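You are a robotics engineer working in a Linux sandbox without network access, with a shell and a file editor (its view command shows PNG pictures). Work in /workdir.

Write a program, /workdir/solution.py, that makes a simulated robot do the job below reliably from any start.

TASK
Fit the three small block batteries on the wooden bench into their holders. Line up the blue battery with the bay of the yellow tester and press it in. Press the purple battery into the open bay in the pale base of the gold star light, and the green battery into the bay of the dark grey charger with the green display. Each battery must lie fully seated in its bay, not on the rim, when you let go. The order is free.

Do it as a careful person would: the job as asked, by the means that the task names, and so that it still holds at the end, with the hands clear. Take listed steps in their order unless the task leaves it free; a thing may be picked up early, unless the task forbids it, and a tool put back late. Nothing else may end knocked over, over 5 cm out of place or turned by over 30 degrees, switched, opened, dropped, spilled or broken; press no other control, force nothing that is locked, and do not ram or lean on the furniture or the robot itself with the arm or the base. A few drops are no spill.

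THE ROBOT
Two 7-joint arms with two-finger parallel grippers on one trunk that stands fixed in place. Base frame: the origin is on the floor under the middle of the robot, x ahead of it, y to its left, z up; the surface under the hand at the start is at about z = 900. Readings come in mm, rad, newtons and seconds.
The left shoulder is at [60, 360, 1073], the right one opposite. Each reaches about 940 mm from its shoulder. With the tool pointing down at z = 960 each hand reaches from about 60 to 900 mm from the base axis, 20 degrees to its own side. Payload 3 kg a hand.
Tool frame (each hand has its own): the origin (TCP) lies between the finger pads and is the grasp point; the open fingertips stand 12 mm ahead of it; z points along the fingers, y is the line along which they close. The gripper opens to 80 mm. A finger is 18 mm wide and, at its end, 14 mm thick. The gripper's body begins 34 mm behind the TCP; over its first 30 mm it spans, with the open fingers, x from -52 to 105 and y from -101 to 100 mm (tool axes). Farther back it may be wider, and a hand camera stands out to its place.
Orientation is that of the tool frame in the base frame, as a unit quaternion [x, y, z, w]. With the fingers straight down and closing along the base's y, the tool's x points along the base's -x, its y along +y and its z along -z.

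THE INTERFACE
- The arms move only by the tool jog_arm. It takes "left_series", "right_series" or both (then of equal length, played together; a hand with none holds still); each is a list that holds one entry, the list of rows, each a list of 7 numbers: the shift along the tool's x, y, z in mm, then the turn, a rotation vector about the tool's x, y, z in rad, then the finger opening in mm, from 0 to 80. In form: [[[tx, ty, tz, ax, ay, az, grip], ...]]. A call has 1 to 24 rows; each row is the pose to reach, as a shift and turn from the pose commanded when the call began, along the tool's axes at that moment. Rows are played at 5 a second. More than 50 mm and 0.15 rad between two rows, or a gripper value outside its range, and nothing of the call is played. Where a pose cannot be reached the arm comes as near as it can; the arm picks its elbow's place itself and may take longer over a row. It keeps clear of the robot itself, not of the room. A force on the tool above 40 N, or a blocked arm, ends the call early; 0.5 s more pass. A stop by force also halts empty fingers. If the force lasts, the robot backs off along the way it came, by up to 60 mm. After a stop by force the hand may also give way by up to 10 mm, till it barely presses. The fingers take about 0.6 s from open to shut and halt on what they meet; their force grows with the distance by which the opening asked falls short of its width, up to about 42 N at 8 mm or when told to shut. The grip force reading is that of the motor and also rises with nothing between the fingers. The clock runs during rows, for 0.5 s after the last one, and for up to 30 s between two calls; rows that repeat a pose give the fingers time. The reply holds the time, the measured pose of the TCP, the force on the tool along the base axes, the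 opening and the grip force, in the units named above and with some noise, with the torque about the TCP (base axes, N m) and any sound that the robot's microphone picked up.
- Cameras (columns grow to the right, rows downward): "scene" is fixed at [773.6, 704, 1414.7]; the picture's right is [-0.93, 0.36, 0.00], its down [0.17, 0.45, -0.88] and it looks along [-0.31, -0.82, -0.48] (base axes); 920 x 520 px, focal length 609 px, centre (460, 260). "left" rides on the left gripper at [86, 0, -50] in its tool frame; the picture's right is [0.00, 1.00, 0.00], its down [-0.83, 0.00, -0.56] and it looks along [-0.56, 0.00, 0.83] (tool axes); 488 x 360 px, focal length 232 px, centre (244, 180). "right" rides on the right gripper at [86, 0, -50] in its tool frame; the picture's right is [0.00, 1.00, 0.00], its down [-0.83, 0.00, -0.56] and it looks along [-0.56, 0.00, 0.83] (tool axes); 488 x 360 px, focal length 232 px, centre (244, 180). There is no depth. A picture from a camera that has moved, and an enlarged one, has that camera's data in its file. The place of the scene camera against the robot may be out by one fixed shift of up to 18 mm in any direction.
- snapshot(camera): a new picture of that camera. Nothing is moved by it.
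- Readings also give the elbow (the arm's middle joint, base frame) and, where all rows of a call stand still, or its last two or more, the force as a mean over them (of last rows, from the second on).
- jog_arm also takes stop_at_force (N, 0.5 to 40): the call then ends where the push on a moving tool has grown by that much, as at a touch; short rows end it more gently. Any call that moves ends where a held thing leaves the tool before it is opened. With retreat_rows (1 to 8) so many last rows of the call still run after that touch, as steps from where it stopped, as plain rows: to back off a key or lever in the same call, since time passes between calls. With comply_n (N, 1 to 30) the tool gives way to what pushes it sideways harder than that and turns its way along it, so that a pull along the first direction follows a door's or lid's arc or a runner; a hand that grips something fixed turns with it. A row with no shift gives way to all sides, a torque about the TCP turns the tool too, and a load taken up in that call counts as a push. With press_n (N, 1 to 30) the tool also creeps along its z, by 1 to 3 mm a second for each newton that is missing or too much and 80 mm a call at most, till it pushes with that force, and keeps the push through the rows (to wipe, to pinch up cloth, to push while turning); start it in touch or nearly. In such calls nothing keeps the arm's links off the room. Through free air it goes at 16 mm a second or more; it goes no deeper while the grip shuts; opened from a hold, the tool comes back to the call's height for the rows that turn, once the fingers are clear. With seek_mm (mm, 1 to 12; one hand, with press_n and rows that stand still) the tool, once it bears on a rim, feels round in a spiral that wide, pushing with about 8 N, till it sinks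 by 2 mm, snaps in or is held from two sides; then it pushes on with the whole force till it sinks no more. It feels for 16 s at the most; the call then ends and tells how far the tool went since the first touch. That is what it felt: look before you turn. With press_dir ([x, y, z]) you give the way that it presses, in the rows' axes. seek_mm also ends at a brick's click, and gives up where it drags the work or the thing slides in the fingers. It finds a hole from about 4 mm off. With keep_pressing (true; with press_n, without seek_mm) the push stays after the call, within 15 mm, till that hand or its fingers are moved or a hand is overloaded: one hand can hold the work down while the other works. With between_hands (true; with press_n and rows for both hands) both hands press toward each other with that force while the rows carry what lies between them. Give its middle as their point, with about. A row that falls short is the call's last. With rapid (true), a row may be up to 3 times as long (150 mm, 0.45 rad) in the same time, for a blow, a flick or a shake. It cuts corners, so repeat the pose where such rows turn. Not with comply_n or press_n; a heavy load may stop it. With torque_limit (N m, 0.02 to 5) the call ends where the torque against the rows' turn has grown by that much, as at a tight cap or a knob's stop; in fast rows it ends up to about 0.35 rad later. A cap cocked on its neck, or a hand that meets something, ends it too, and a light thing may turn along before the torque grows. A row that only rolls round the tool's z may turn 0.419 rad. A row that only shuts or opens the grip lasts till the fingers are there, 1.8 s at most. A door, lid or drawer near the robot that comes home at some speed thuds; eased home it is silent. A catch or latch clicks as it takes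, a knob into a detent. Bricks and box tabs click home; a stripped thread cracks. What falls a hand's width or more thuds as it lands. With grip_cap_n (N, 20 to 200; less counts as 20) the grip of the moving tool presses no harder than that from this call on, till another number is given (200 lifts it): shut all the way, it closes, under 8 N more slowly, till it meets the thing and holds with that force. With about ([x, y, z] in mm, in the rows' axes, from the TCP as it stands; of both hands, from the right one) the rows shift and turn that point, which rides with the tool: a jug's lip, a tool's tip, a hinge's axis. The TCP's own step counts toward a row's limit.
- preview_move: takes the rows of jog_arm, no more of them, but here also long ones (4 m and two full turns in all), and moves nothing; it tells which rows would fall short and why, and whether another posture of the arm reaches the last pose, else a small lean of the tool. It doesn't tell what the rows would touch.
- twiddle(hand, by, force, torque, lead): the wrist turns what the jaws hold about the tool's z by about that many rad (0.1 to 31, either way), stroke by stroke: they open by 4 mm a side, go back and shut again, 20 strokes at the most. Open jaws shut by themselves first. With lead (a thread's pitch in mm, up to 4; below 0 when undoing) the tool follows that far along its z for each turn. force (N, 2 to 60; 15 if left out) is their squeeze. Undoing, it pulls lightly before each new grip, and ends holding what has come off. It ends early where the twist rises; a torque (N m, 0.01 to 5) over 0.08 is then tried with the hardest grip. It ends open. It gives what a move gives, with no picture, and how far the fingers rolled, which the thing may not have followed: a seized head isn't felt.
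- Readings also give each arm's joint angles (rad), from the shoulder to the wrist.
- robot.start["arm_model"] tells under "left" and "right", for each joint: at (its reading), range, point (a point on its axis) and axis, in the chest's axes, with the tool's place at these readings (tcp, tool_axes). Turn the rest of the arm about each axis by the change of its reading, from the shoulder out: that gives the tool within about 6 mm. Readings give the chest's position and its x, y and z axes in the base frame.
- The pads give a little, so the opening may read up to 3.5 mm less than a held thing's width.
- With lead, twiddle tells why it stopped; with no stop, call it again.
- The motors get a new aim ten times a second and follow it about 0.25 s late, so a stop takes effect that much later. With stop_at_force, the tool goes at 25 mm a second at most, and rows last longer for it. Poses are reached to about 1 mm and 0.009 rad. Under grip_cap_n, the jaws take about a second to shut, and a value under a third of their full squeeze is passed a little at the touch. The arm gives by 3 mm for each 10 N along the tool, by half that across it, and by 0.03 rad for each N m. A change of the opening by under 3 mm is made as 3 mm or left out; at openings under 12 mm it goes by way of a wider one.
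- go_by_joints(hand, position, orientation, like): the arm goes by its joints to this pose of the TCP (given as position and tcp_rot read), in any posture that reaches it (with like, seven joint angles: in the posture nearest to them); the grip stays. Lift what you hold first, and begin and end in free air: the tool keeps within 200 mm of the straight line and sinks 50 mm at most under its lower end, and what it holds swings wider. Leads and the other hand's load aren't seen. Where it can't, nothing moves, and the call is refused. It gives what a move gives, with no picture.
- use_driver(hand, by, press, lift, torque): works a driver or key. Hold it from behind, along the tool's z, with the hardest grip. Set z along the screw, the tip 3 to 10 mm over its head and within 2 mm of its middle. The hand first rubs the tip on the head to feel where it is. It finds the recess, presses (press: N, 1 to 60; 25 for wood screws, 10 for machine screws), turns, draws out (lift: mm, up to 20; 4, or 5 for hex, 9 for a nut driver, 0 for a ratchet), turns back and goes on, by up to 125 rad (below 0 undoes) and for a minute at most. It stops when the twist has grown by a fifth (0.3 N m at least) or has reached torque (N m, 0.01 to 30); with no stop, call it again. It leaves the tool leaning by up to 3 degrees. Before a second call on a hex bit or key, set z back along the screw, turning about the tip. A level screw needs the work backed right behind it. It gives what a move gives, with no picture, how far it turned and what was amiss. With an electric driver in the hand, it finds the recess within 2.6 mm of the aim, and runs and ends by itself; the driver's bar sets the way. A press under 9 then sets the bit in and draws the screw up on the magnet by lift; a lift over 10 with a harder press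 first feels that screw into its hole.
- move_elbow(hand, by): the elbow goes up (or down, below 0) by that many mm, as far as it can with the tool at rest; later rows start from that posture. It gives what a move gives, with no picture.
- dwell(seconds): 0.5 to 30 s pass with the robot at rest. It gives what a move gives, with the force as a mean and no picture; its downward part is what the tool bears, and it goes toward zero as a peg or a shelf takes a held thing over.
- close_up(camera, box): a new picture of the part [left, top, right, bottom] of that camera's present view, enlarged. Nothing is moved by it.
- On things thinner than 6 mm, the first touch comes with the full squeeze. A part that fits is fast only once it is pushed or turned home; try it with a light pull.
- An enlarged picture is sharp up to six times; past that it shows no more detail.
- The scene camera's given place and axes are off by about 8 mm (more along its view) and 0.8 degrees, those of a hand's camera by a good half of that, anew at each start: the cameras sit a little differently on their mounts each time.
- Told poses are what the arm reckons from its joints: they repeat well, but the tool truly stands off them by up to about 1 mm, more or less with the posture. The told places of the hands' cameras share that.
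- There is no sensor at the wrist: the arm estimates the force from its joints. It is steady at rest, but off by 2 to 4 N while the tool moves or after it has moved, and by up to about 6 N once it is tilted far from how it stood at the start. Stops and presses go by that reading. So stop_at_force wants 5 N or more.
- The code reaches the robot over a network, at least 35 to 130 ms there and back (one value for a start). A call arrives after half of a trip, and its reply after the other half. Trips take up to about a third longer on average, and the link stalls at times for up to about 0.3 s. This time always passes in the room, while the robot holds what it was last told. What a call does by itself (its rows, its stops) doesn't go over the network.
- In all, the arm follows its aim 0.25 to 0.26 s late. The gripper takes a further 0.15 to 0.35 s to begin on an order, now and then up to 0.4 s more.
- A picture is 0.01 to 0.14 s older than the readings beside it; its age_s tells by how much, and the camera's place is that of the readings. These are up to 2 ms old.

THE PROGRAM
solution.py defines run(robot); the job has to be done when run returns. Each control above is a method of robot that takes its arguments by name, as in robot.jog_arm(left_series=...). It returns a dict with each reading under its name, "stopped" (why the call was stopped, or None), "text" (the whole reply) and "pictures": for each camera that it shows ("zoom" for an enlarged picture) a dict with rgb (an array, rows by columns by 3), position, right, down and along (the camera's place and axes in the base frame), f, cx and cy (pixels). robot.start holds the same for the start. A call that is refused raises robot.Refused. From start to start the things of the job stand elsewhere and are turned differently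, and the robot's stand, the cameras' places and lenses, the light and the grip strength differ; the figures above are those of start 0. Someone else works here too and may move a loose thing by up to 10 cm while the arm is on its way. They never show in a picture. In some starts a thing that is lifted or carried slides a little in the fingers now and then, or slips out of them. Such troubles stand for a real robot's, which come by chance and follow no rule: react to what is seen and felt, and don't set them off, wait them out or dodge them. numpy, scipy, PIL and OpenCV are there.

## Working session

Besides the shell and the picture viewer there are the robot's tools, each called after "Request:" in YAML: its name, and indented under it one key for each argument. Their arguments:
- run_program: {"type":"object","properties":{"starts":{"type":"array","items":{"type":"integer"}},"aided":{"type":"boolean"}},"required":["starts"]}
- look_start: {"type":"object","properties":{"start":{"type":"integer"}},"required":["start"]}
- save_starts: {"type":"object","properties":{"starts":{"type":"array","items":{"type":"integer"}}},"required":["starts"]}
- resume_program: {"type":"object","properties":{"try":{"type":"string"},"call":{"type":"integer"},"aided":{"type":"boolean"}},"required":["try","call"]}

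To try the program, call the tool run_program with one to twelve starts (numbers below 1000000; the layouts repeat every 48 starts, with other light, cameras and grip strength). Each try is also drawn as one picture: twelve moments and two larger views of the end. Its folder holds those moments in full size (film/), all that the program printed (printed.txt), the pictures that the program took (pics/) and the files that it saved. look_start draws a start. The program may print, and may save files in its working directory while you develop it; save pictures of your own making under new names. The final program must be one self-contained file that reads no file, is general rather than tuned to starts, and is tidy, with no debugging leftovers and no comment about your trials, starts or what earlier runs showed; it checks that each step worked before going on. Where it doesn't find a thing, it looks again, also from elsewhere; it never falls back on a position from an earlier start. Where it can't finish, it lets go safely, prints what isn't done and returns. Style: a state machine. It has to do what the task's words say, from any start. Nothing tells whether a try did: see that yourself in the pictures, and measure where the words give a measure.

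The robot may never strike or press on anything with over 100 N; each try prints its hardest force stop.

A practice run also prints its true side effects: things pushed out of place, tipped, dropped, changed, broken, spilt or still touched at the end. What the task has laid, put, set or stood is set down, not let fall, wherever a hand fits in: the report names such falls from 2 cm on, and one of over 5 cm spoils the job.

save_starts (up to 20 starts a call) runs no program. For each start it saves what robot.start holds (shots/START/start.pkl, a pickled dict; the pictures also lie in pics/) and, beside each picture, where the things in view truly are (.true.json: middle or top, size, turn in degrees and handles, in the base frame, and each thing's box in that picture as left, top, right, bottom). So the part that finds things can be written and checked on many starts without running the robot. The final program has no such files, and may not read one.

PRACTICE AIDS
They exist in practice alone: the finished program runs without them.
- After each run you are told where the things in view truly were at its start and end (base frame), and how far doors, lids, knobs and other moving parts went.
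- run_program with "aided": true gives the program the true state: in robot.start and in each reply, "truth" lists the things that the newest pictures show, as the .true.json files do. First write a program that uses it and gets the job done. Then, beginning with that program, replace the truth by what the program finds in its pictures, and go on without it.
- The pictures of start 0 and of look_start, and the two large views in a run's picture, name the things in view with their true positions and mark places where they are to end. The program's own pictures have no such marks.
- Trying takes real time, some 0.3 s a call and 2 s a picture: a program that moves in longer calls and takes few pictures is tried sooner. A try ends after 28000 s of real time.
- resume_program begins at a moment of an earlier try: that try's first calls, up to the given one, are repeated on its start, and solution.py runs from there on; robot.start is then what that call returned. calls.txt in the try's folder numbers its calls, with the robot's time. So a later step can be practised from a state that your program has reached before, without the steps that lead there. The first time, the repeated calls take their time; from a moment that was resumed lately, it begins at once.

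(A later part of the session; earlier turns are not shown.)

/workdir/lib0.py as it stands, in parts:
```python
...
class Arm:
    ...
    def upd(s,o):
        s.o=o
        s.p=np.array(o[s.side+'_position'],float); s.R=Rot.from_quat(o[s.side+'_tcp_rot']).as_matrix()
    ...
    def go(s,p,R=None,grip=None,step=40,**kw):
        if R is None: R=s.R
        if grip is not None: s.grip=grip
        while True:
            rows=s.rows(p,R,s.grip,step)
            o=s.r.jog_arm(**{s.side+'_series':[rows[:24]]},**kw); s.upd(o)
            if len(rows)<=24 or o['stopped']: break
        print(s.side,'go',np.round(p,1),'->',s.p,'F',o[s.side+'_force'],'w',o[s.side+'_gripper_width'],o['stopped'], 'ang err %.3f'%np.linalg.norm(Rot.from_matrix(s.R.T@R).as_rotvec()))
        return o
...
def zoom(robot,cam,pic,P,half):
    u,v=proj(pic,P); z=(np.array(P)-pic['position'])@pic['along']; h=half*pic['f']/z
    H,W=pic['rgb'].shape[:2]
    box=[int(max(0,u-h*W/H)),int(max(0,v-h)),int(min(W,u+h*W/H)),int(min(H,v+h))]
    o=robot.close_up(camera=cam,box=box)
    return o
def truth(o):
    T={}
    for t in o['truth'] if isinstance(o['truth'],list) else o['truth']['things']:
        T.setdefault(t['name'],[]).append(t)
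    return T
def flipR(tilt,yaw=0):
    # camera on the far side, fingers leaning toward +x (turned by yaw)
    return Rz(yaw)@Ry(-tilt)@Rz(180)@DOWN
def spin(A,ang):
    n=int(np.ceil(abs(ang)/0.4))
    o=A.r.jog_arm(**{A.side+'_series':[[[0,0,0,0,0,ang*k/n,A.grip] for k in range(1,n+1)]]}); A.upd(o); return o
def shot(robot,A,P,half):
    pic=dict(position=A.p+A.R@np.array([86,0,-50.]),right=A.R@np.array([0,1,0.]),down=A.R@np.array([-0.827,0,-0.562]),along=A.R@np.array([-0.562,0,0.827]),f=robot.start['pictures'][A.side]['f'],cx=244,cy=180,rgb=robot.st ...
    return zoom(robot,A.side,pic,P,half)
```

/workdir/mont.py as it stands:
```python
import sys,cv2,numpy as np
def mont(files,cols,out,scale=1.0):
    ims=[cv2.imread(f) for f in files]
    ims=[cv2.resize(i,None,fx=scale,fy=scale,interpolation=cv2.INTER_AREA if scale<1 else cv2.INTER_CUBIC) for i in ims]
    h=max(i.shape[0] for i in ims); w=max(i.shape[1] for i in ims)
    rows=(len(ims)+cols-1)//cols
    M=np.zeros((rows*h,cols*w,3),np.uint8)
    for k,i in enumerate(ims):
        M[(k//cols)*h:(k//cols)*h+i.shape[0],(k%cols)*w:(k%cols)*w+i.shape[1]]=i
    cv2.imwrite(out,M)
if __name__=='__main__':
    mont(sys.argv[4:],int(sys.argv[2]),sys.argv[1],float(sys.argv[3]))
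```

View /workdir/v/a.png

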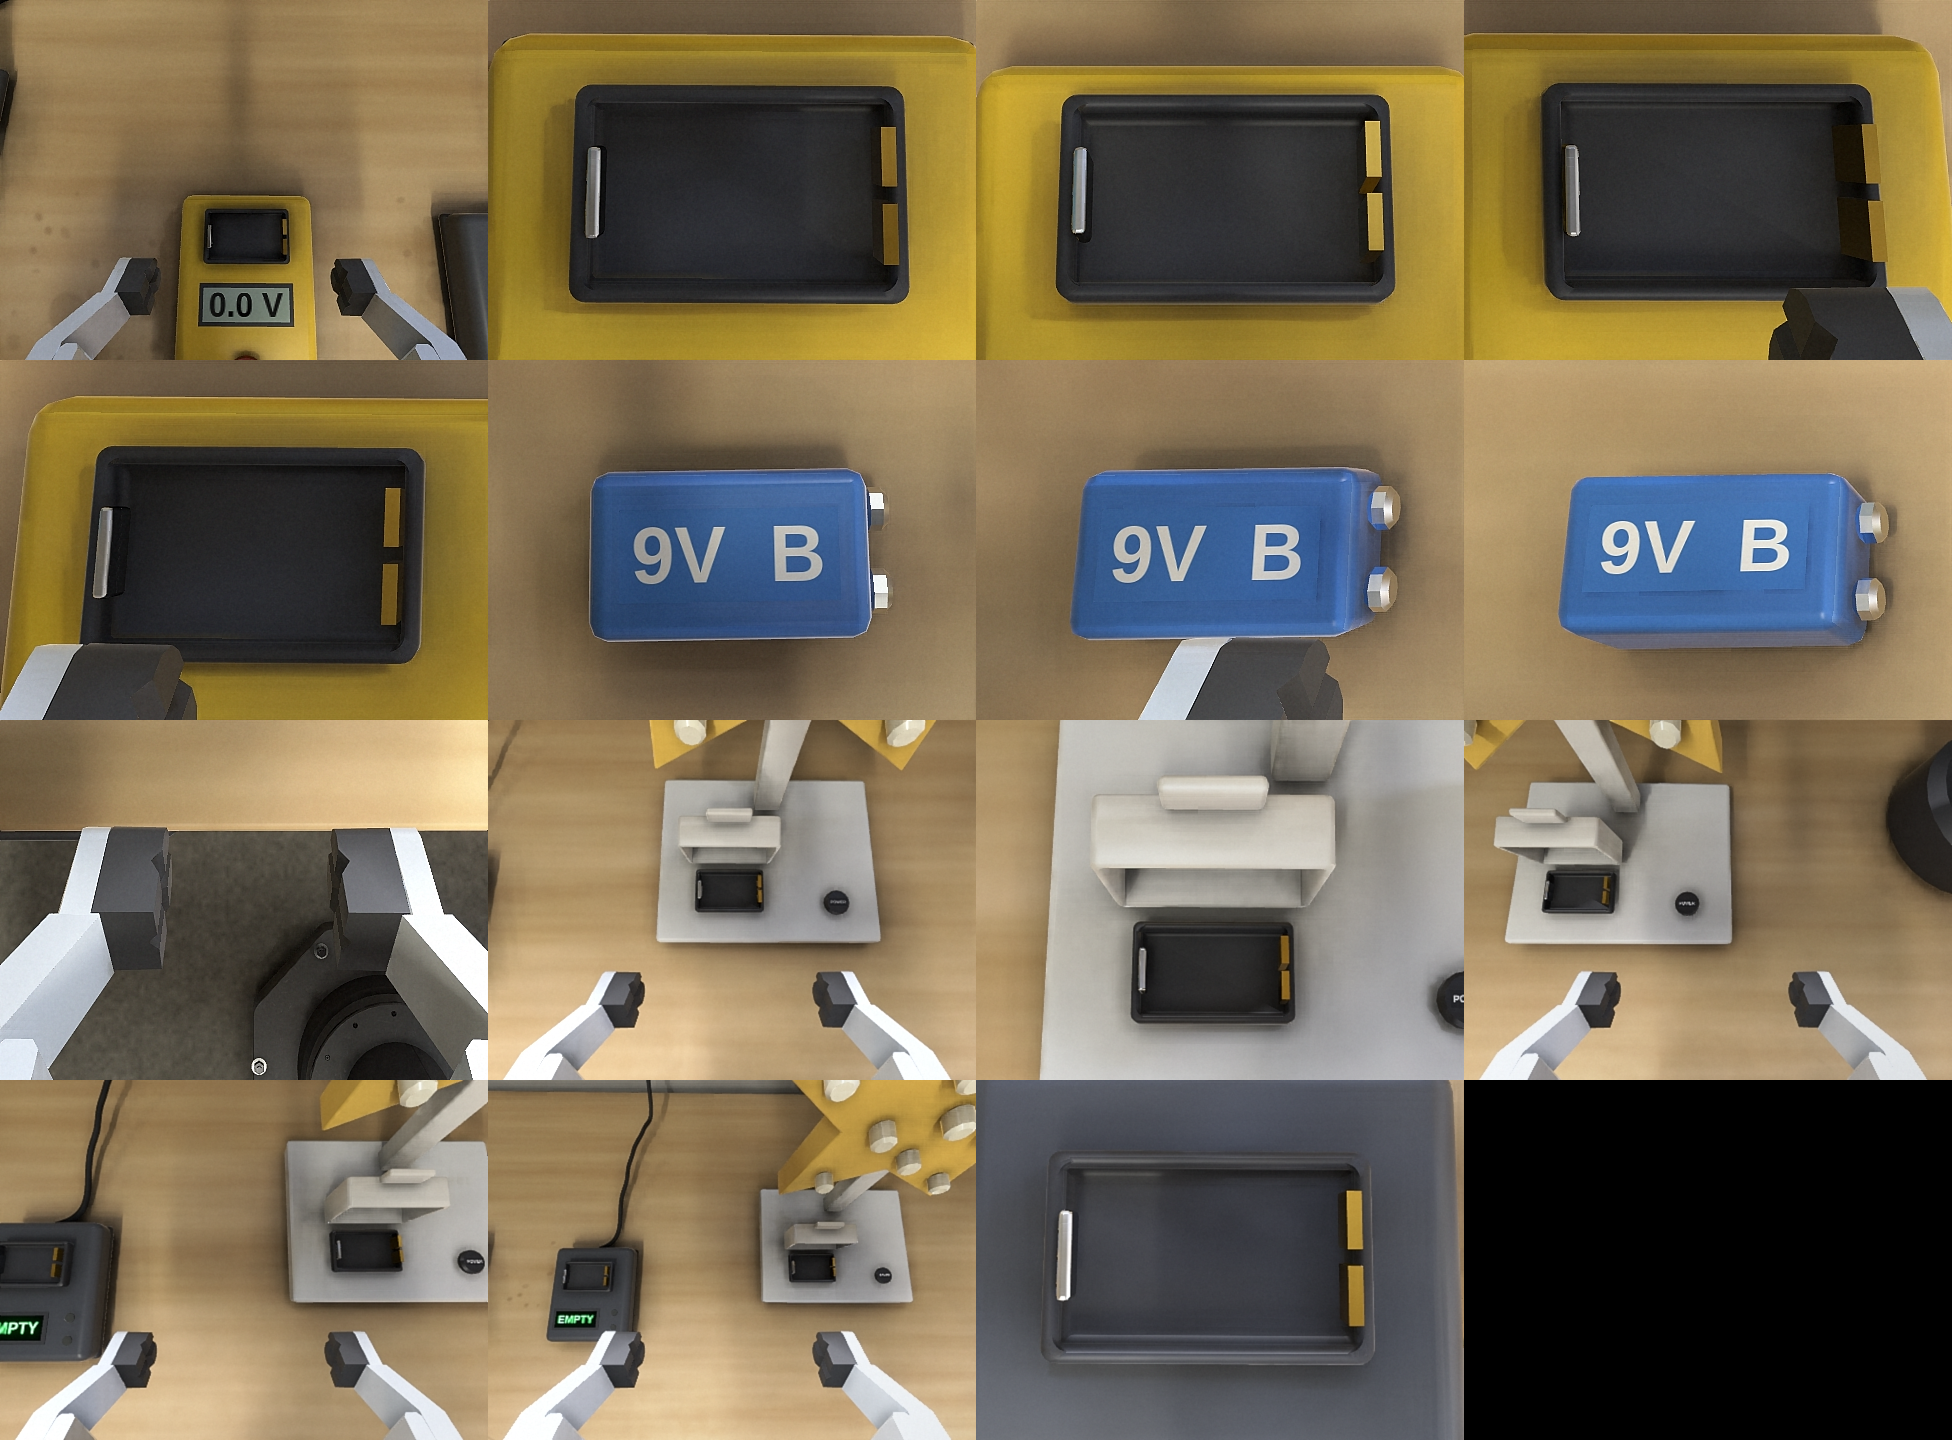

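View /workdir/v/b.png

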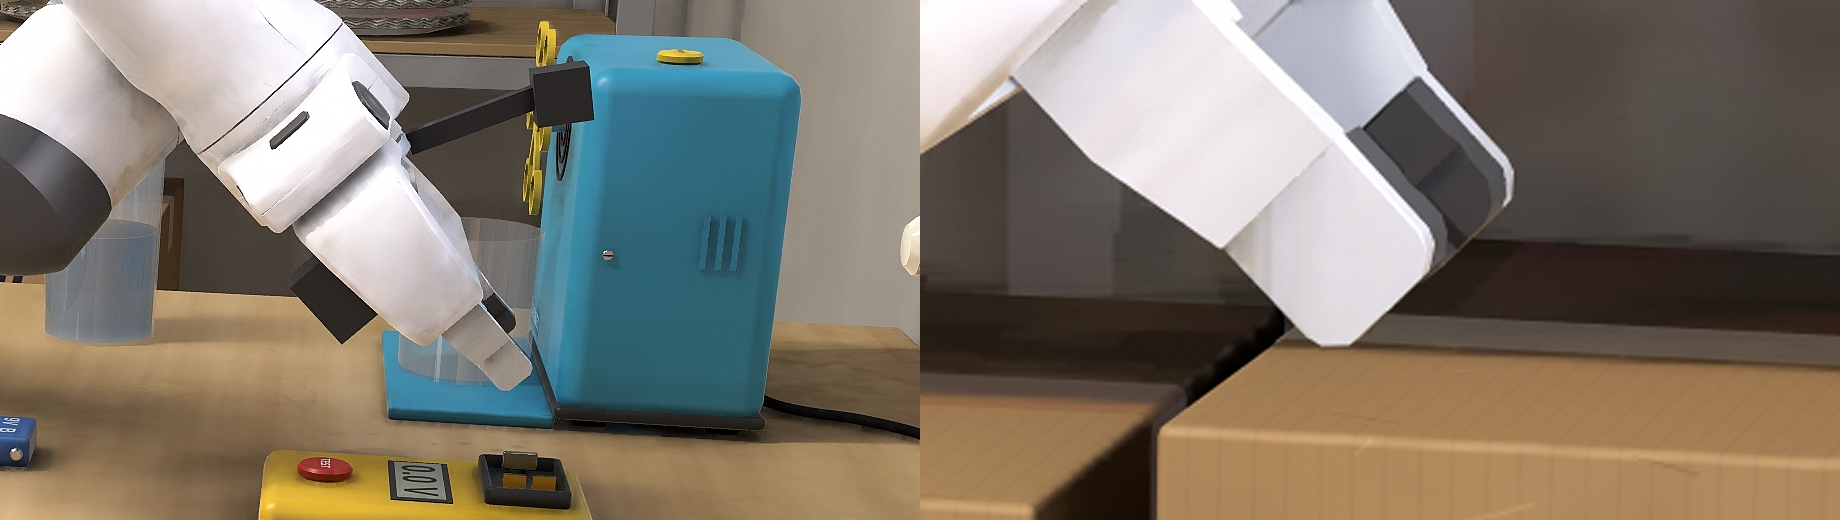

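```bash
cd /workdir; cat > solution.py <<'E'
import sys; sys.path.insert(0,'/workdir')
from lib0 import *
def bat(o):
    for t in truth(o).get('rechargeable battery',[]): print('    ',t['centre'],t['yaw'],t['tilt'],t['foot_top_z'])
def run(robot):
    st=robot.start
    T=truth(st)
    tb=np.array(T['battery tester bay'][0]['top'])
    sc=st['pictures']['scene']
    L=Arm(robot,'left')
    spin(L,np.pi-0.01)
    B=T['rechargeable battery'][0]; b=np.array(B['centre'])
    tilt=35
    L.go([700,240,1000],flipR(tilt),grip=0)
    L.go([700,240,930],flipR(tilt))
    o=L.go([700,240,905],flipR(tilt),stop_at_force=5,step=2); print(o['text'])
    z0=L.p[2]
    o=robot.dwell(seconds=1); print(o['left_position'],o['left_force'])
    L.go([700,240,980],flipR(tilt),grip=70)
    Rg=flipR(tilt,B['yaw']+90)
    L.go([b[0],b[1],980],Rg)
    L.go([b[0],b[1],z0+13],Rg)
    shot(robot,L,b,35)
    o=L.go(L.p,Rg,grip=0); print(o['left_gripper_force'])
    o=shot(robot,L,b,35); bat(o)
    zoom(robot,'scene',sc,b,30)
    L.go([b[0],b[1],z0+13+55],Rg)
    o=shot(robot,L,L.p-[0,0,18],35); bat(o)
    L.go([tb[0],tb[1],z0+13+55],flipR(tilt))
    o=shot(robot,L,L.p-[0,0,25],35); bat(o)
    zoom(robot,'scene',sc,tb+[0,0,20],35)
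    o=L.go([tb[0],tb[1],z0+13+30-3],flipR(tilt),stop_at_force=6,step=2); print(o['text'])
    o=shot(robot,L,tb,35); bat(o)
    zoom(robot,'scene',sc,tb+[0,0,20],35)
    d=L.R.T@np.array([0,0,-1.])
    for f in (10,20,30):
        o=robot.jog_arm(left_series=[[[0,0,0,0,0,0,0]]*8],press_n=f,press_dir=list(map(float,d))); L.upd(o); print(o['text'])
        o=shot(robot,L,tb,35); bat(o)
    zoom(robot,'scene',sc,tb+[0,0,20],35)
    L.go(L.p,flipR(tilt),grip=70)
    L.go(L.p+[0,0,50],flipR(tilt))
    o=shot(robot,L,tb,35); bat(o)
    zoom(robot,'scene',sc,tb+[0,0,20],35)
E
cat > mrun.py <<'E'
import glob,cv2,sys
from mont import mont
d=sorted(glob.glob('runs/*'))[-1] if len(sys.argv)<2 else sys.argv[1]
fs=sorted(f for f in glob.glob(d+'/pics/*.png') if '/000_' not in f)
a=[f for f in fs if cv2.imread(f).shape[1]<600]; b=[f for f in fs if cv2.imread(f).shape[1]>=600]
print([f.split('/')[-1] for f in a],[f.split('/')[-1] for f in b])
if a: mont(a,4,'/workdir/v/a.png',0.8)
if b: mont(b,2,'/workdir/v/b.png',0.8)
E
```

```text
(no output)
```

Request:
run_program:
  starts: [47]
  aided: true

```text
start 47: the program ran to its end; ended at 33 s after 31 calls; force stops 2, the hardest at 40 N; side effects: none; picture: runs/007_start47/film.png
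truly, at the start (base frame, mm): rechargeable battery middle [599.0, 243.0, 908.0], turned -89.0 degrees; battery tester bay top [853.0, 150.0, 930.0], turned -90.0 degrees; rechargeable battery middle [617.0, -455.0, 908.0], turned -70.0 degrees; star light battery bay top [843.0, -345.0, 922.0], turned -90.0 degrees; rechargeable battery middle [549.0, 70.0, 908.0], turned 149.0 degrees; battery charger bay top [830.0, -60.0, 932.0], turned -90.0 degrees; battery tester test key middle [762.0, 150.0, 931.0], slid to -0.0 (shut 0.0, open 2.0); battery tester middle [808.0, 150.0, 921.0], turned -90.0 degrees; star marquee light middle [878.0, -380.0, 1075.0], turned -90.0 degrees; star light battery lid middle [881.0, -345.0, 954.0], turned to 85.0 degrees (shut 0.0, open 85.0); star marquee light power switch middle [833.0, -440.0, 923.0], slid to -0.0 (shut 0.0, open 2.0); hire bench second drawer middle [701.0, -193.0, 797.0], slid to 0.0 (shut 0.0, open 320.0); battery charger middle [810.0, -60.0, 922.0], turned -90.0 degrees
truly, at the end (base frame, mm): rechargeable battery middle [599.0, 241.0, 908.0], turned -88.0 degrees; battery tester bay top [854.0, 146.0, 930.0], turned -91.0 degrees; rechargeable battery middle [617.0, -455.0, 908.0], turned -70.0 degrees; star light battery bay top [843.0, -345.0, 922.0], turned -90.0 degrees; rechargeable battery middle [549.0, 70.0, 908.0], turned 149.0 degrees; battery charger bay top [830.0, -60.0, 932.0], turned -90.0 degrees; battery tester middle [809.0, 147.0, 921.0], turned -91.0 degrees; battery tester test key middle [763.0, 148.0, 931.0], slid to -0.0 (shut 0.0, open 2.0); battery charger middle [810.0, -60.0, 922.0], turned -90.0 degrees; bubble machine power switch middle [938.0, 410.0, 1103.0],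 slid to -0.0 (shut 0.0, open 2.0); battery charger cord middle [1012.0, -103.0, 939.0]; hire bench first drawer middle [701.0, 342.0, 797.0], slid to 0.0 (shut 0.0, open 320.0); bubble feed cup middle [843.0, 470.0, 951.0], turned -180.0 degrees; bubble machine cord middle [1085.0, 370.0, 927.0]; bubble wand wheel middle [873.0, 470.0, 1060.0], turned to 0.0 degrees (shut 0.0, open 360.0); bubble machine middle [898.0, 470.0, 1000.0], turned -90.0 degrees
truly, parts that move: battery tester test key slides from 0 (shut) to 2 (open) mm: -0 at the start, -0 to -0 on the way, -0 at the end; star light battery lid turns from 0 (shut) to 85 (open) degrees: 85 at the start, 85 to 85 on the way, 85 at the end; star marquee light power switch slides from 0 (shut) to 2 (open) mm: -0 at the start, -0 to -0 on the way, -0 at the end; hire bench second drawer slides from 0 (shut) to 320 (open) mm: 0 at the start, 0 to 0 on the way, 0 at the end; hire bench first drawer slides from 0 (shut) to 320 (open) mm: 0 at the start, 0 to 0 on the way, 0 at the end; bubble wand wheel turns from 0 (shut) to 360 (open) degrees: 0 at the start, 0 to 0 on the way, 0 at the end; bubble machine power switch slides from 0 (shut) to 2 (open) mm: -0 at the start, -0 to -0 on the way, -0 at the end
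e: [-4.9, 2.3, 19.8]
left_mean force: [-4.9, 2.19, 18.41]
left_wrist_torque: [0.27, 0.45, -0.28]
left_gripper_width: 0.0
left_gripper_force: 18.3
left_joint angles: [0.377, 0.78, -0.15, 1.464, -0.225, 0.314, -2.646]
left_elbow: [325.0, 268.0, 1239.8]
right_position: [558.2, -287.3, 1190.8]
right_tcp_rot: [0.0, 1.0, 0.0, 0.0]
right_force: [0.4, -0.3, 2.2]
right_mean force: [0.4, -0.3, 2.19]
right_wrist_torque: [-0.15, 0.08, 0.23]
right_gripper_width: 80.1
right_gripper_force: 0.1
right_joint angles: [0.07, -0.183, 0.068, 1.969, 0.012, 1.356, 0.134]
right_elbow: [83.1, -353.1, 1398.9]
left joints allow a turn about the tool's z of: [1.396, -5.411]
chest position: [-0.6, -0.0, 1073.1]
chest axes: [[1.0, 0.0, 0.0006], [0.0, 1.0, 0.0], [-0.0006, 0.0, 1.0]]
stops so far: 1, the hardest at 40 N
     [599.0, 241.0, 908.0] -88.0 0 [900.0, 917.0]
     [617.0, -455.0, 908.0] -70.0 0 [900.0, 917.0]
     [549.0, 70.0, 908.0] 149.0 0 [900.0, 917.0]
clock: 29.9
left_position: [852.5, 150.2, 945.8]
left_tcp_rot: [0.951, 0.001, 0.309, 0.001]
left_force: [-7.1, 3.6, 29.2]
left_mean force: [-7.24, 3.57, 28.49]
left_wrist_torque: [0.32, 0.47, -0.27]
left_gripper_width: 0.0
left_gripper_force: 17.9
left_joint angles: [0.377, 0.78, -0.152, 1.466, -0.229, 0.305, -2.639]
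left_elbow: [325.0, 268.0, 1239.8]
right_position: [557.8, -287.3, 1191.0]
right_tcp_rot: [0.0, 1.0, 0.0, 0.0]
right_force: [0.3, -0.3, 2.2]
right_mean force: [0.37, -0.35, 2.21]
right_wrist_torque: [-0.13, 0.09, 0.23]
right_gripper_width: 80.1
right_gripper_force: 0.0
right_joint angles: [0.07, -0.183, 0.068, 1.969, 0.012, 1.356, 0.134]
right_elbow: [83.1, -353.1, 1398.9]
left joints allow a turn about the tool's z of: [1.396, -5.411]
chest position: [-0.9, -0.0, 1073.1]
chest axes: [[1.0, 0.0, 0.0009], [0.0, 1.0, 0.0], [-0.0009, 0.0, 1.0]]
stops so far: 1, the hardest at 40 N
     [599.0, 241.0, 908.0] -88.0 0 [900.0, 917.0]
     [617.0, -455.0, 908.0] -70.0 0 [900.0, 917.0]
     [549.0, 70.0, 908.0] 149.0 0 [900.0, 917.0]
left go [852.5 150.2 945.8] -> [853.9 145.6 945.9] F [-2.7, 0.7, 4.1] w 14.1 stopped in row 1 (left hand): the force on the tool passed its limit at 40 N (the readings are from after the stop); the commanded pose is now the measured one ang err 0.004
left go [853.9 145.6 995.9] -> [854.6 145.4 994.6] F [0.1, 0.6, -0.6] w 69.9 None ang err 0.005
     [599.0, 241.0, 908.0] -88.0 0 [900.0, 917.0]
     [617.0, -455.0, 908.0] -70.0 0 [900.0, 917.0]
     [549.0, 70.0, 908.0] 149.0 0 [900.0, 917.0]
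```

```bash
cd /workdir; python3 mrun.py; grep -v -E "^(right|chest|left_(tcp|joint|elbow|wrist)|left joints)" $(ls -d runs/* | tail -1)/printed.txt
```

```text
['011_zoom.png', '014_zoom.png', '017_zoom.png', '019_zoom.png', '023_zoom.png', '026_zoom.png', '028_zoom.png', '031_zoom.png', '035_zoom.png'] ['015_zoom.png', '020_zoom.png', '024_zoom.png', '032_zoom.png', '036_zoom.png']
left go [ 700  240 1000] -> [698.7 240.8 998.6] F [0.2, -0.9, 1.4] w 0.0 None ang err 0.010
left go [700 240 930] -> [700.2 239.9 930. ] F [0.8, -1.6, 0.4] w 0.0 None ang err 0.006
left go [700 240 905] -> [699.7 239.9 915. ] F [0.7, 0.7, 0.0] w 9.9 stopped in row 10 (left hand): the force on the tool passed its limit at 40 N (the readings are from after the stop); the commanded pose is now the measured one ang err 0.007
clock: 7.9
left_position: [699.7, 239.9, 915.0]
left_force: [0.7, 0.7, 0.0]
left_gripper_width: 9.9
left_gripper_force: 0.1
stops so far: 1, the hardest at 40 N
stopped in row 10 (left hand): the force on the tool passed its limit at 40 N (the readings are from after the stop); the commanded pose is now the measured one
[699.8, 240.2, 915.0] [-1.3, 0.2, -0.1]
left go [700 240 980] -> [700.2 241.2 980.2] F [0.5, 0.4, -0.2] w 70.2 None ang err 0.004
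left go [599. 243. 980.] -> [599.5 241.9 980.5] F [0.6, 1.2, -0.6] w 70.2 None ang err 0.004
left go [599. 243. 928.] -> [598.3 243.8 928.2] F [0.6, -0.8, 0.4] w 70.2 None ang err 0.004
left go [598.3 243.8 928.2] -> [598.5 243.7 927.4] F [0.4, -0.8, 0.0] w 42.9 None ang err 0.006
25.8
     [599.0, 242.0, 909.0] -89.0 0 [900.0, 917.0]
     [617.0, -455.0, 908.0] -70.0 0 [900.0, 917.0]
     [549.0, 70.0, 908.0] 149.0 0 [900.0, 917.0]
left go [599. 243. 983.] -> [598.2 243.8 983.2] F [-0.9, 0.4, -0.7] w 32.7 stopped in row 2 (left hand): the held thing left the tool; the commanded pose is now the measured one ang err 0.002
     [599.0, 241.0, 908.0] -88.0 0 [900.0, 917.0]
     [617.0, -455.0, 908.0] -70.0 0 [900.0, 917.0]
     [549.0, 70.0, 908.0] 149.0 0 [900.0, 917.0]
left go [853. 150. 983.] -> [853.1 149.5 981.7] F [-1.4, -0.3, -0.8] w 0.0 None ang err 0.004
     [599.0, 241.0, 908.0] -88.0 0 [900.0, 917.0]
     [617.0, -455.0, 908.0] -70.0 0 [900.0, 917.0]
     [549.0, 70.0, 908.0] 149.0 0 [900.0, 917.0]
left go [853. 150. 955.] -> [852.9 150.3 955.8] F [0.2, -0.4, 2.0] w 0.0 None ang err 0.003
clock: 23.2
left_position: [852.9, 150.3, 955.8]
left_force: [0.2, -0.4, 2.0]
left_gripper_width: 0.0
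left_gripper_force: 17.9
stops so far: 1, the hardest at 40 N
     [599.0, 241.0, 908.0] -88.0 0 [900.0, 917.0]
     [617.0, -455.0, 908.0] -70.0 0 [900.0, 917.0]
     [549.0, 70.0, 908.0] 149.0 0 [900.0, 917.0]
clock: 25.5
left_position: [852.7, 150.2, 946.0]
left_force: [-2.1, 0.8, 8.9]
left_mean force: [-1.21, 0.19, 4.99]
left_gripper_width: 0.0
left_gripper_force: 17.9
stops so far: 1, the hardest at 40 N
     [599.0, 241.0, 908.0] -88.0 0 [900.0, 917.0]
     [617.0, -455.0, 908.0] -70.0 0 [900.0, 917.0]
     [549.0, 70.0, 908.0] 149.0 0 [900.0, 917.0]
clock: 27.7
left_position: [852.5, 150.2, 945.8]
left_force: [-4.9, 2.3, 19.8]
left_mean force: [-4.9, 2.19, 18.41]
left_gripper_width: 0.0
left_gripper_force: 18.3
stops so far: 1, the hardest at 40 N
     [599.0, 241.0, 908.0] -88.0 0 [900.0, 917.0]
     [617.0, -455.0, 908.0] -70.0 0 [900.0, 917.0]
     [549.0, 70.0, 908.0] 149.0 0 [900.0, 917.0]
clock: 29.9
left_position: [852.5, 150.2, 945.8]
left_force: [-7.1, 3.6, 29.2]
left_mean force: [-7.24, 3.57, 28.49]
left_gripper_width: 0.0
left_gripper_force: 17.9
stops so far: 1, the hardest at 40 N
     [599.0, 241.0, 908.0] -88.0 0 [900.0, 917.0]
     [617.0, -455.0, 908.0] -70.0 0 [900.0, 917.0]
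     [549.0, 70.0, 908.0] 149.0 0 [900.0, 917.0]
left go [852.5 150.2 945.8] -> [853.9 145.6 945.9] F [-2.7, 0.7, 4.1] w 14.1 stopped in row 1 (left hand): the force on the tool passed its limit at 40 N (the readings are from after the stop); the commanded pose is now the measured one ang err 0.004
left go [853.9 145.6 995.9] -> [854.6 145.4 994.6] F [0.1, 0.6, -0.6] w 69.9 None ang err 0.005
     [599.0, 241.0, 908.0] -88.0 0 [900.0, 917.0]
     [617.0, -455.0, 908.0] -70.0 0 [900.0, 917.0]
     [549.0, 70.0, 908.0] 149.0 0 [900.0, 917.0]
```

```bash
cd /workdir; P=runs/007_start47/pics; python3 - <<'E'
import cv2,numpy as np
P='/workdir/runs/007_start47/pics/'
a=[cv2.resize(cv2.imread(P+f),None,fx=520/360,fy=520/360) for f in ('011_zoom.png','014_zoom.png')]
b=cv2.imread(P+'015_zoom.png')[:,150:770]
cv2.imwrite('/workdir/v/a.png',np.hstack([a[0],a[1],b]))
E
cat runs/007_start47/calls.txt | head -16
```

```text
1 2.2 s jog_arm
2 4.2 s jog_arm
3 5.3 s jog_arm
4 7.9 s jog_arm
5 9.4 s dwell
6 10.9 s jog_arm
7 12.9 s jog_arm
8 14.6 s jog_arm
9 14.6 s close_up
10 16.3 s jog_arm
11 16.3 s close_up
12 16.4 s close_up
13 17.6 s jog_arm
14 17.6 s close_up
15 19.7 s jog_arm
16 19.8 s close_up
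```

View /workdir/v/a.png

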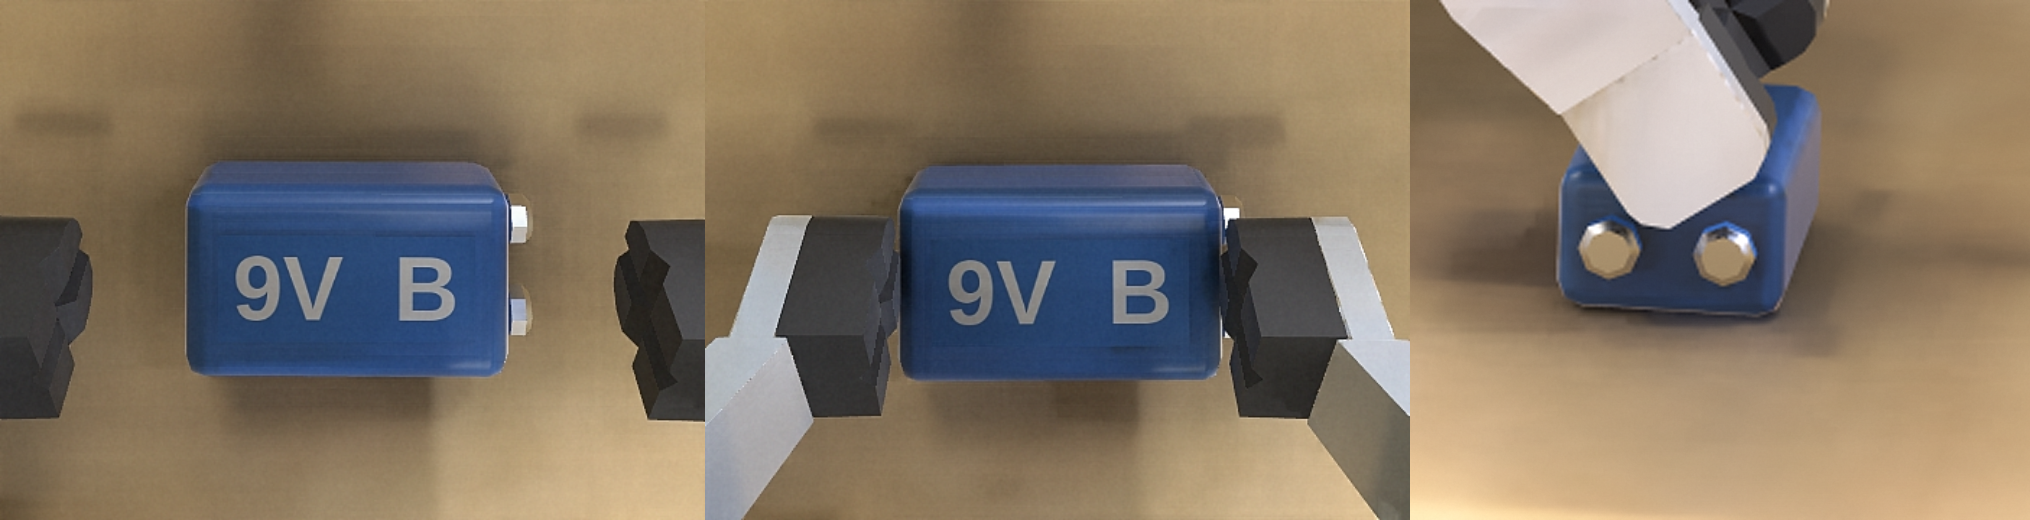

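```bash
cd /workdir; python3 - <<'E'
s=open('lib0.py').read()
s=s.replace("        print(s.side,'go'","        if VERB or o['stopped']: log(s.side,'go'")
s=s.replace("DOWN=np","VERB=False\ndef log(*a):\n    with open('log.txt','a') as f: print(*a,file=f)\nDOWN=np",1)
s+='''
def extra(o):
    return ' | '.join(l for l in o['text'].split('\\n') if not l.startswith(('left_','right_','chest','clock','left joints','right joints','stops so')))
def press(A,f,n=6,**kw):
    d=A.R.T@np.array([0,0,-1.])
    o=A.r.jog_arm(**{A.side+'_series':[[[0,0,0,0,0,0,A.grip]]*n]},press_n=f,press_dir=list(map(float,d)),**kw); A.upd(o); return o
def state(A,o):
    return f"p {A.p} F {o[A.side+'_force']} w {o[A.side+'_gripper_width']} gf {o[A.side+'_gripper_force']} {extra(o)}"
def bat(o,near):
    t=min(truth(o).get('rechargeable battery',[]),key=lambda t:np.linalg.norm(np.array(t['centre'])-near))
    return t
def bs(o,near):
    t=bat(o,near); return f"{t['centre']} yaw {t['yaw']} tilt {t['tilt']} {t['foot_top_z']}"
'''
open('lib0.py','w').write(s)
E
cat > solution.py <<'E'
import sys; sys.path.insert(0,'/workdir')
from lib0 import *
def run(robot):
    st=robot.start
    T=truth(st)
    tb=np.array(T['battery tester bay'][0]['top'])
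    sc=st['pictures']['scene']
    L=Arm(robot,'left')
    spin(L,np.pi-0.01)
    B=T['rechargeable battery'][0]; b=np.array(B['centre'])
    tilt=35; Rt=flipR(tilt)
    L.go([700,240,1000],Rt,grip=44)
    L.go([700,240,922],Rt)
    o=press(L,6,10); log('bench',state(L,o)); z0=L.p[2]
    L.go([700,240,980],Rt)
    for name,dy,g in (('both',0,44),('clip',10,24),('brass',-10,24),('rim',0,53),('floor',0,14),('top',0,80)):
        L.go(tb+[0,dy,45],Rt,grip=g); L.go(tb+[0,dy,34],Rt)
        o=press(L,6,12); log(name,round(L.p[2]-z0-30,1),state(L,o))
        if name in('both','clip','brass'):
            o=press(L,15,8); log(name,round(L.p[2]-z0-30,1),state(L,o))
            shot(robot,L,tb,35)
        L.go(L.p+[0,0,25],Rt)
    L.go([b[0],b[1],990],Rt,grip=70)
    zoom(robot,'scene',sc,L.p+[0,35,0],18)
    shot(robot,L,L.p+[0,35,0],16)
    for h in (8,9,10,11,12,13):
        Rg=flipR(tilt,B['yaw']+90)
        L.go([b[0],b[1],960],Rg,grip=60)
        L.go([b[0],b[1],z0+h],Rg)
        p=L.p.copy()
        o=L.go(p,Rg,grip=0)
        o=robot.dwell(seconds=0.6); L.upd(o); log('h',h,round(L.p[2]-z0,1),state(L,o))
        o=L.go(p+[0,0,12],Rg,step=4); log('   lifted',state(L,o))
        o=shot(robot,L,b,35); log('   ',bs(o,b))
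        if o['left_gripper_width']>40:
            L.go(p+[0,0,2],Rg,step=4)
            for f in (8,20,30):
                o=press(L,f,6); log('   press',f,round(L.p[2]-z0,1),state(L,o))
            L.go(L.p+[0,0,1],Rg)
        else:
            L.go(L.p+[0,0,20],Rg)
        L.go(L.p,Rg,grip=60)
        o=L.go([b[0],b[1],960],Rg)
        o=shot(robot,L,b,35); B=bat(o,b); b=np.array(B['centre'])
E
```

```text
(no output)
```

Request:
run_program:
  starts: [47]
  aided: true

```text
start 47: the program crashed; ended at 62 s after 44 calls; force stops 0; side effects: battery is still touched; picture: runs/008_start47/film.png
truly, at the start (base frame, mm): rechargeable battery middle [599.0, 243.0, 908.0], turned -89.0 degrees; battery tester bay top [853.0, 150.0, 930.0], turned -90.0 degrees; rechargeable battery middle [617.0, -455.0, 908.0], turned -70.0 degrees; star light battery bay top [843.0, -345.0, 922.0], turned -90.0 degrees; rechargeable battery middle [549.0, 70.0, 908.0], turned 149.0 degrees; battery charger bay top [830.0, -60.0, 932.0], turned -90.0 degrees; battery tester test key middle [762.0, 150.0, 931.0], slid to -0.0 (shut 0.0, open 2.0); battery tester middle [808.0, 150.0, 921.0], turned -90.0 degrees; star marquee light middle [878.0, -380.0, 1075.0], turned -90.0 degrees; star light battery lid middle [881.0, -345.0, 954.0], turned to 85.0 degrees (shut 0.0, open 85.0); star marquee light power switch middle [833.0, -440.0, 923.0], slid to -0.0 (shut 0.0, open 2.0); hire bench second drawer middle [701.0, -193.0, 797.0], slid to 0.0 (shut 0.0, open 320.0); battery charger middle [810.0, -60.0, 922.0], turned -90.0 degrees
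truly, at the end (base frame, mm): rechargeable battery middle [599.0, 242.0, 920.0], turned -89.0 degrees; battery tester bay top [853.0, 150.0, 930.0], turned -90.0 degrees; rechargeable battery middle [617.0, -455.0, 908.0], turned -70.0 degrees; star light battery bay top [843.0, -345.0, 922.0], turned -90.0 degrees; rechargeable battery middle [549.0, 70.0, 908.0], turned 149.0 degrees; battery charger bay top [830.0, -60.0, 932.0], turned -90.0 degrees; battery tester test key middle [762.0, 150.0, 931.0], slid to -0.0 (shut 0.0, open 2.0); hire bench first drawer middle [701.0, 342.0, 797.0], slid to 0.0 (shut 0.0, open 320.0); battery tester middle [808.0, 150.0, 921.0], turned -90.0 degrees; bubble mix beaker middle [618.0, 550.0, 970.0], turned 180.0 degrees; bubble feed cup middle [843.0, 470.0, 951.0], turned -180.0 degrees; battery charger middle [810.0, -60.0, 922.0], turned -90.0 degrees; bubble wand wheel middle [873.0, 470.0, 1060.0], turned to 0.0 degrees (shut 0.0, open 360.0); star marquee light middle [878.0, -380.0, 1075.0], turned -90.0 degrees; star light battery lid middle [881.0, -345.0, 954.0], turned to 85.0 degrees (shut 0.0, open 85.0); star marquee light power switch middle [833.0, -440.0, 923.0], slid to -0.0 (shut 0.0, open 2.0)
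truly, parts that move: battery tester test key slides from 0 (shut) to 2 (open) mm: -0 at the start, -0 to -0 on the way, -0 at the end; star light battery lid turns from 0 (shut) to 85 (open) degrees: 85 at the start, 85 to 85 on the way, 85 at the end; star marquee light power switch slides from 0 (shut) to 2 (open) mm: -0 at the start, -0 to -0 on the way, -0 at the end; hire bench second drawer slides from 0 (shut) to 320 (open) mm: 0 at the start, 0 to 0 on the way, 0 at the end; hire bench first drawer slides from 0 (shut) to 320 (open) mm: 0 at the start, 0 to 0 on the way, 0 at the end; bubble wand wheel turns from 0 (shut) to 360 (open) degrees: 0 at the start, 0 to 0 on the way, 0 at the end; bubble machine power switch slides from 0 (shut) to 2 (open) mm: -0 at the start, -0 to -0 on the way, -0 at the end
Traceback (most recent call last):
  File "solution.py", line 35, in run
    if o['left_gripper_width']>40:
       ~^^^^^^^^^^^^^^^^^^^^^^
KeyError: 'left_gripper_width'
```

```bash
cd /workdir; python3 mrun.py; d=$(ls -d runs/* | tail -1); ls $d; cat $d/log.txt
```

```text
['013_zoom.png', '020_zoom.png', '027_zoom.png', '047_zoom.png', '054_zoom.png'] ['046_zoom.png']
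calls.txt
film
film.png
log.txt
pics
printed.txt
solution.py
bench p [700.3 240.2 915. ] F [0.2, 0.1, 5.5] w 43.8 gf 0.1 
both 11.4 p [853.8 150.4 956.4] F [-1.2, 1.2, 6.0] w 43.8 gf 0.0 
both 11.1 p [853.9 150.4 956.1] F [-3.2, 1.8, 14.4] w 43.8 gf 0.1 
clip 9.2 p [853.4 159.9 954.2] F [0.3, 1.5, 4.7] w 24.3 gf 0.9 
clip 9.0 p [853.4 159.9 954. ] F [-2.4, 0.6, 14.2] w 24.3 gf 0.3 
brass 10.6 p [852.8 139.7 955.6] F [-0.8, 0.4, 6.7] w 24.0 gf 0.1 
brass 10.4 p [852.8 139.6 955.4] F [-3.2, 1.7, 14.3] w 23.7 gf 0.1 
rim 10.4 p [852.8 150.6 955.4] F [-0.5, -0.5, 6.2] w 52.8 gf 0.1 
floor 2.3 p [853.3 149.5 947.3] F [-0.5, -1.3, 2.5] w 14.1 gf 0.0 
top 3.7 p [852.9 149.9 948.7] F [0.8, -0.1, 0.9] w 79.5 gf 0.1 
h 8 8.0 p [598.  243.4 923. ] F [-0.1, -1.2, 4.4] w 43.2 gf 26.2 
   lifted p [599.  244.1 934.2] F [-0.5, 0.1, -0.4] w 43.2 gf 26.2 
    [599.0, 242.0, 920.0] yaw -89.0 tilt 0 [911.0, 929.0]
```

```bash
cd /workdir; python3 - <<'E'
import cv2,numpy as np
P='/workdir/runs/008_start47/pics/'
a=[cv2.resize(cv2.imread(P+f),None,fx=520/360,fy=520/360) for f in ('013_zoom.png','047_zoom.png')]
b=cv2.imread(P+'046_zoom.png')[:,150:770]
im=np.hstack([a[0],a[1],b]); im=(255*(im/255.)**0.55).astype(np.uint8)
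cv2.imwrite('/workdir/v/a.png',im)
s=open('solution.py').read()
i=s.index("    for name,dy,g"); j=s.index("    L.go([b[0],b[1],990]")
s=s[:i]+s[j:]
s=s.replace("if o['left_gripper_width']>40","if L.o['left_gripper_width']>40")
open('solution.py','w').write(s)
E
```

```text
(no output)
```

View /workdir/v/a.png

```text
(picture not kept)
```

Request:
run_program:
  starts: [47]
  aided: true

```text
start 47: the program ran to its end; ended at 104 s after 92 calls; force stops 4, the hardest at 40 N; side effects: none; picture: runs/009_start47/film.png
truly, at the start (base frame, mm): rechargeable battery middle [599.0, 243.0, 908.0], turned -89.0 degrees; battery tester bay top [853.0, 150.0, 930.0], turned -90.0 degrees; rechargeable battery middle [617.0, -455.0, 908.0], turned -70.0 degrees; star light battery bay top [843.0, -345.0, 922.0], turned -90.0 degrees; rechargeable battery middle [549.0, 70.0, 908.0], turned 149.0 degrees; battery charger bay top [830.0, -60.0, 932.0], turned -90.0 degrees; battery tester test key middle [762.0, 150.0, 931.0], slid to -0.0 (shut 0.0, open 2.0); battery tester middle [808.0, 150.0, 921.0], turned -90.0 degrees; star marquee light middle [878.0, -380.0, 1075.0], turned -90.0 degrees; star light battery lid middle [881.0, -345.0, 954.0], turned to 85.0 degrees (shut 0.0, open 85.0); star marquee light power switch middle [833.0, -440.0, 923.0], slid to -0.0 (shut 0.0, open 2.0); hire bench second drawer middle [701.0, -193.0, 797.0], slid to 0.0 (shut 0.0, open 320.0); battery charger middle [810.0, -60.0, 922.0], turned -90.0 degrees
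truly, at the end (base frame, mm): rechargeable battery middle [601.0, 226.0, 908.0], turned -88.0 degrees; battery tester bay top [853.0, 150.0, 930.0], turned -90.0 degrees; rechargeable battery middle [617.0, -455.0, 908.0], turned -70.0 degrees; star light battery bay top [843.0, -345.0, 922.0], turned -90.0 degrees; rechargeable battery middle [549.0, 70.0, 908.0], turned 149.0 degrees; battery charger bay top [830.0, -60.0, 932.0], turned -90.0 degrees; battery tester test key middle [762.0, 150.0, 931.0], slid to -0.0 (shut 0.0, open 2.0); hire bench first drawer middle [701.0, 342.0, 797.0], slid to 0.0 (shut 0.0, open 320.0); battery tester middle [808.0, 150.0, 921.0], turned -90.0 degrees; bubble mix beaker middle [618.0, 550.0, 970.0], turned 180.0 degrees; bubble feed cup middle [843.0, 470.0, 951.0], turned -180.0 degrees; battery charger middle [810.0, -60.0, 922.0], turned -90.0 degrees; bubble wand wheel middle [873.0, 470.0, 1060.0], turned to 0.0 degrees (shut 0.0, open 360.0); star marquee light middle [878.0, -380.0, 1075.0], turned -90.0 degrees; star light battery lid middle [881.0, -345.0, 954.0], turned to 85.0 degrees (shut 0.0, open 85.0); bubble machine power switch middle [938.0, 410.0, 1103.0], slid to -0.0 (shut 0.0, open 2.0)
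truly, parts that move: battery tester test key slides from 0 (shut) to 2 (open) mm: -0 at the start, -0 to -0 on the way, -0 at the end; star light battery lid turns from 0 (shut) to 85 (open) degrees: 85 at the start, 85 to 85 on the way, 85 at the end; star marquee light power switch slides from 0 (shut) to 2 (open) mm: -0 at the start, -0 to -0 on the way, -0 at the end; hire bench second drawer slides from 0 (shut) to 320 (open) mm: 0 at the start, 0 to 0 on the way, 0 at the end; hire bench first drawer slides from 0 (shut) to 320 (open) mm: 0 at the start, 0 to 0 on the way, 0 at the end; bubble wand wheel turns from 0 (shut) to 360 (open) degrees: 0 at the start, 0 to 0 on the way, 0 at the end; bubble machine power switch slides from 0 (shut) to 2 (open) mm: -0 at the start, -0 to -0 on the way, -0 at the end
```

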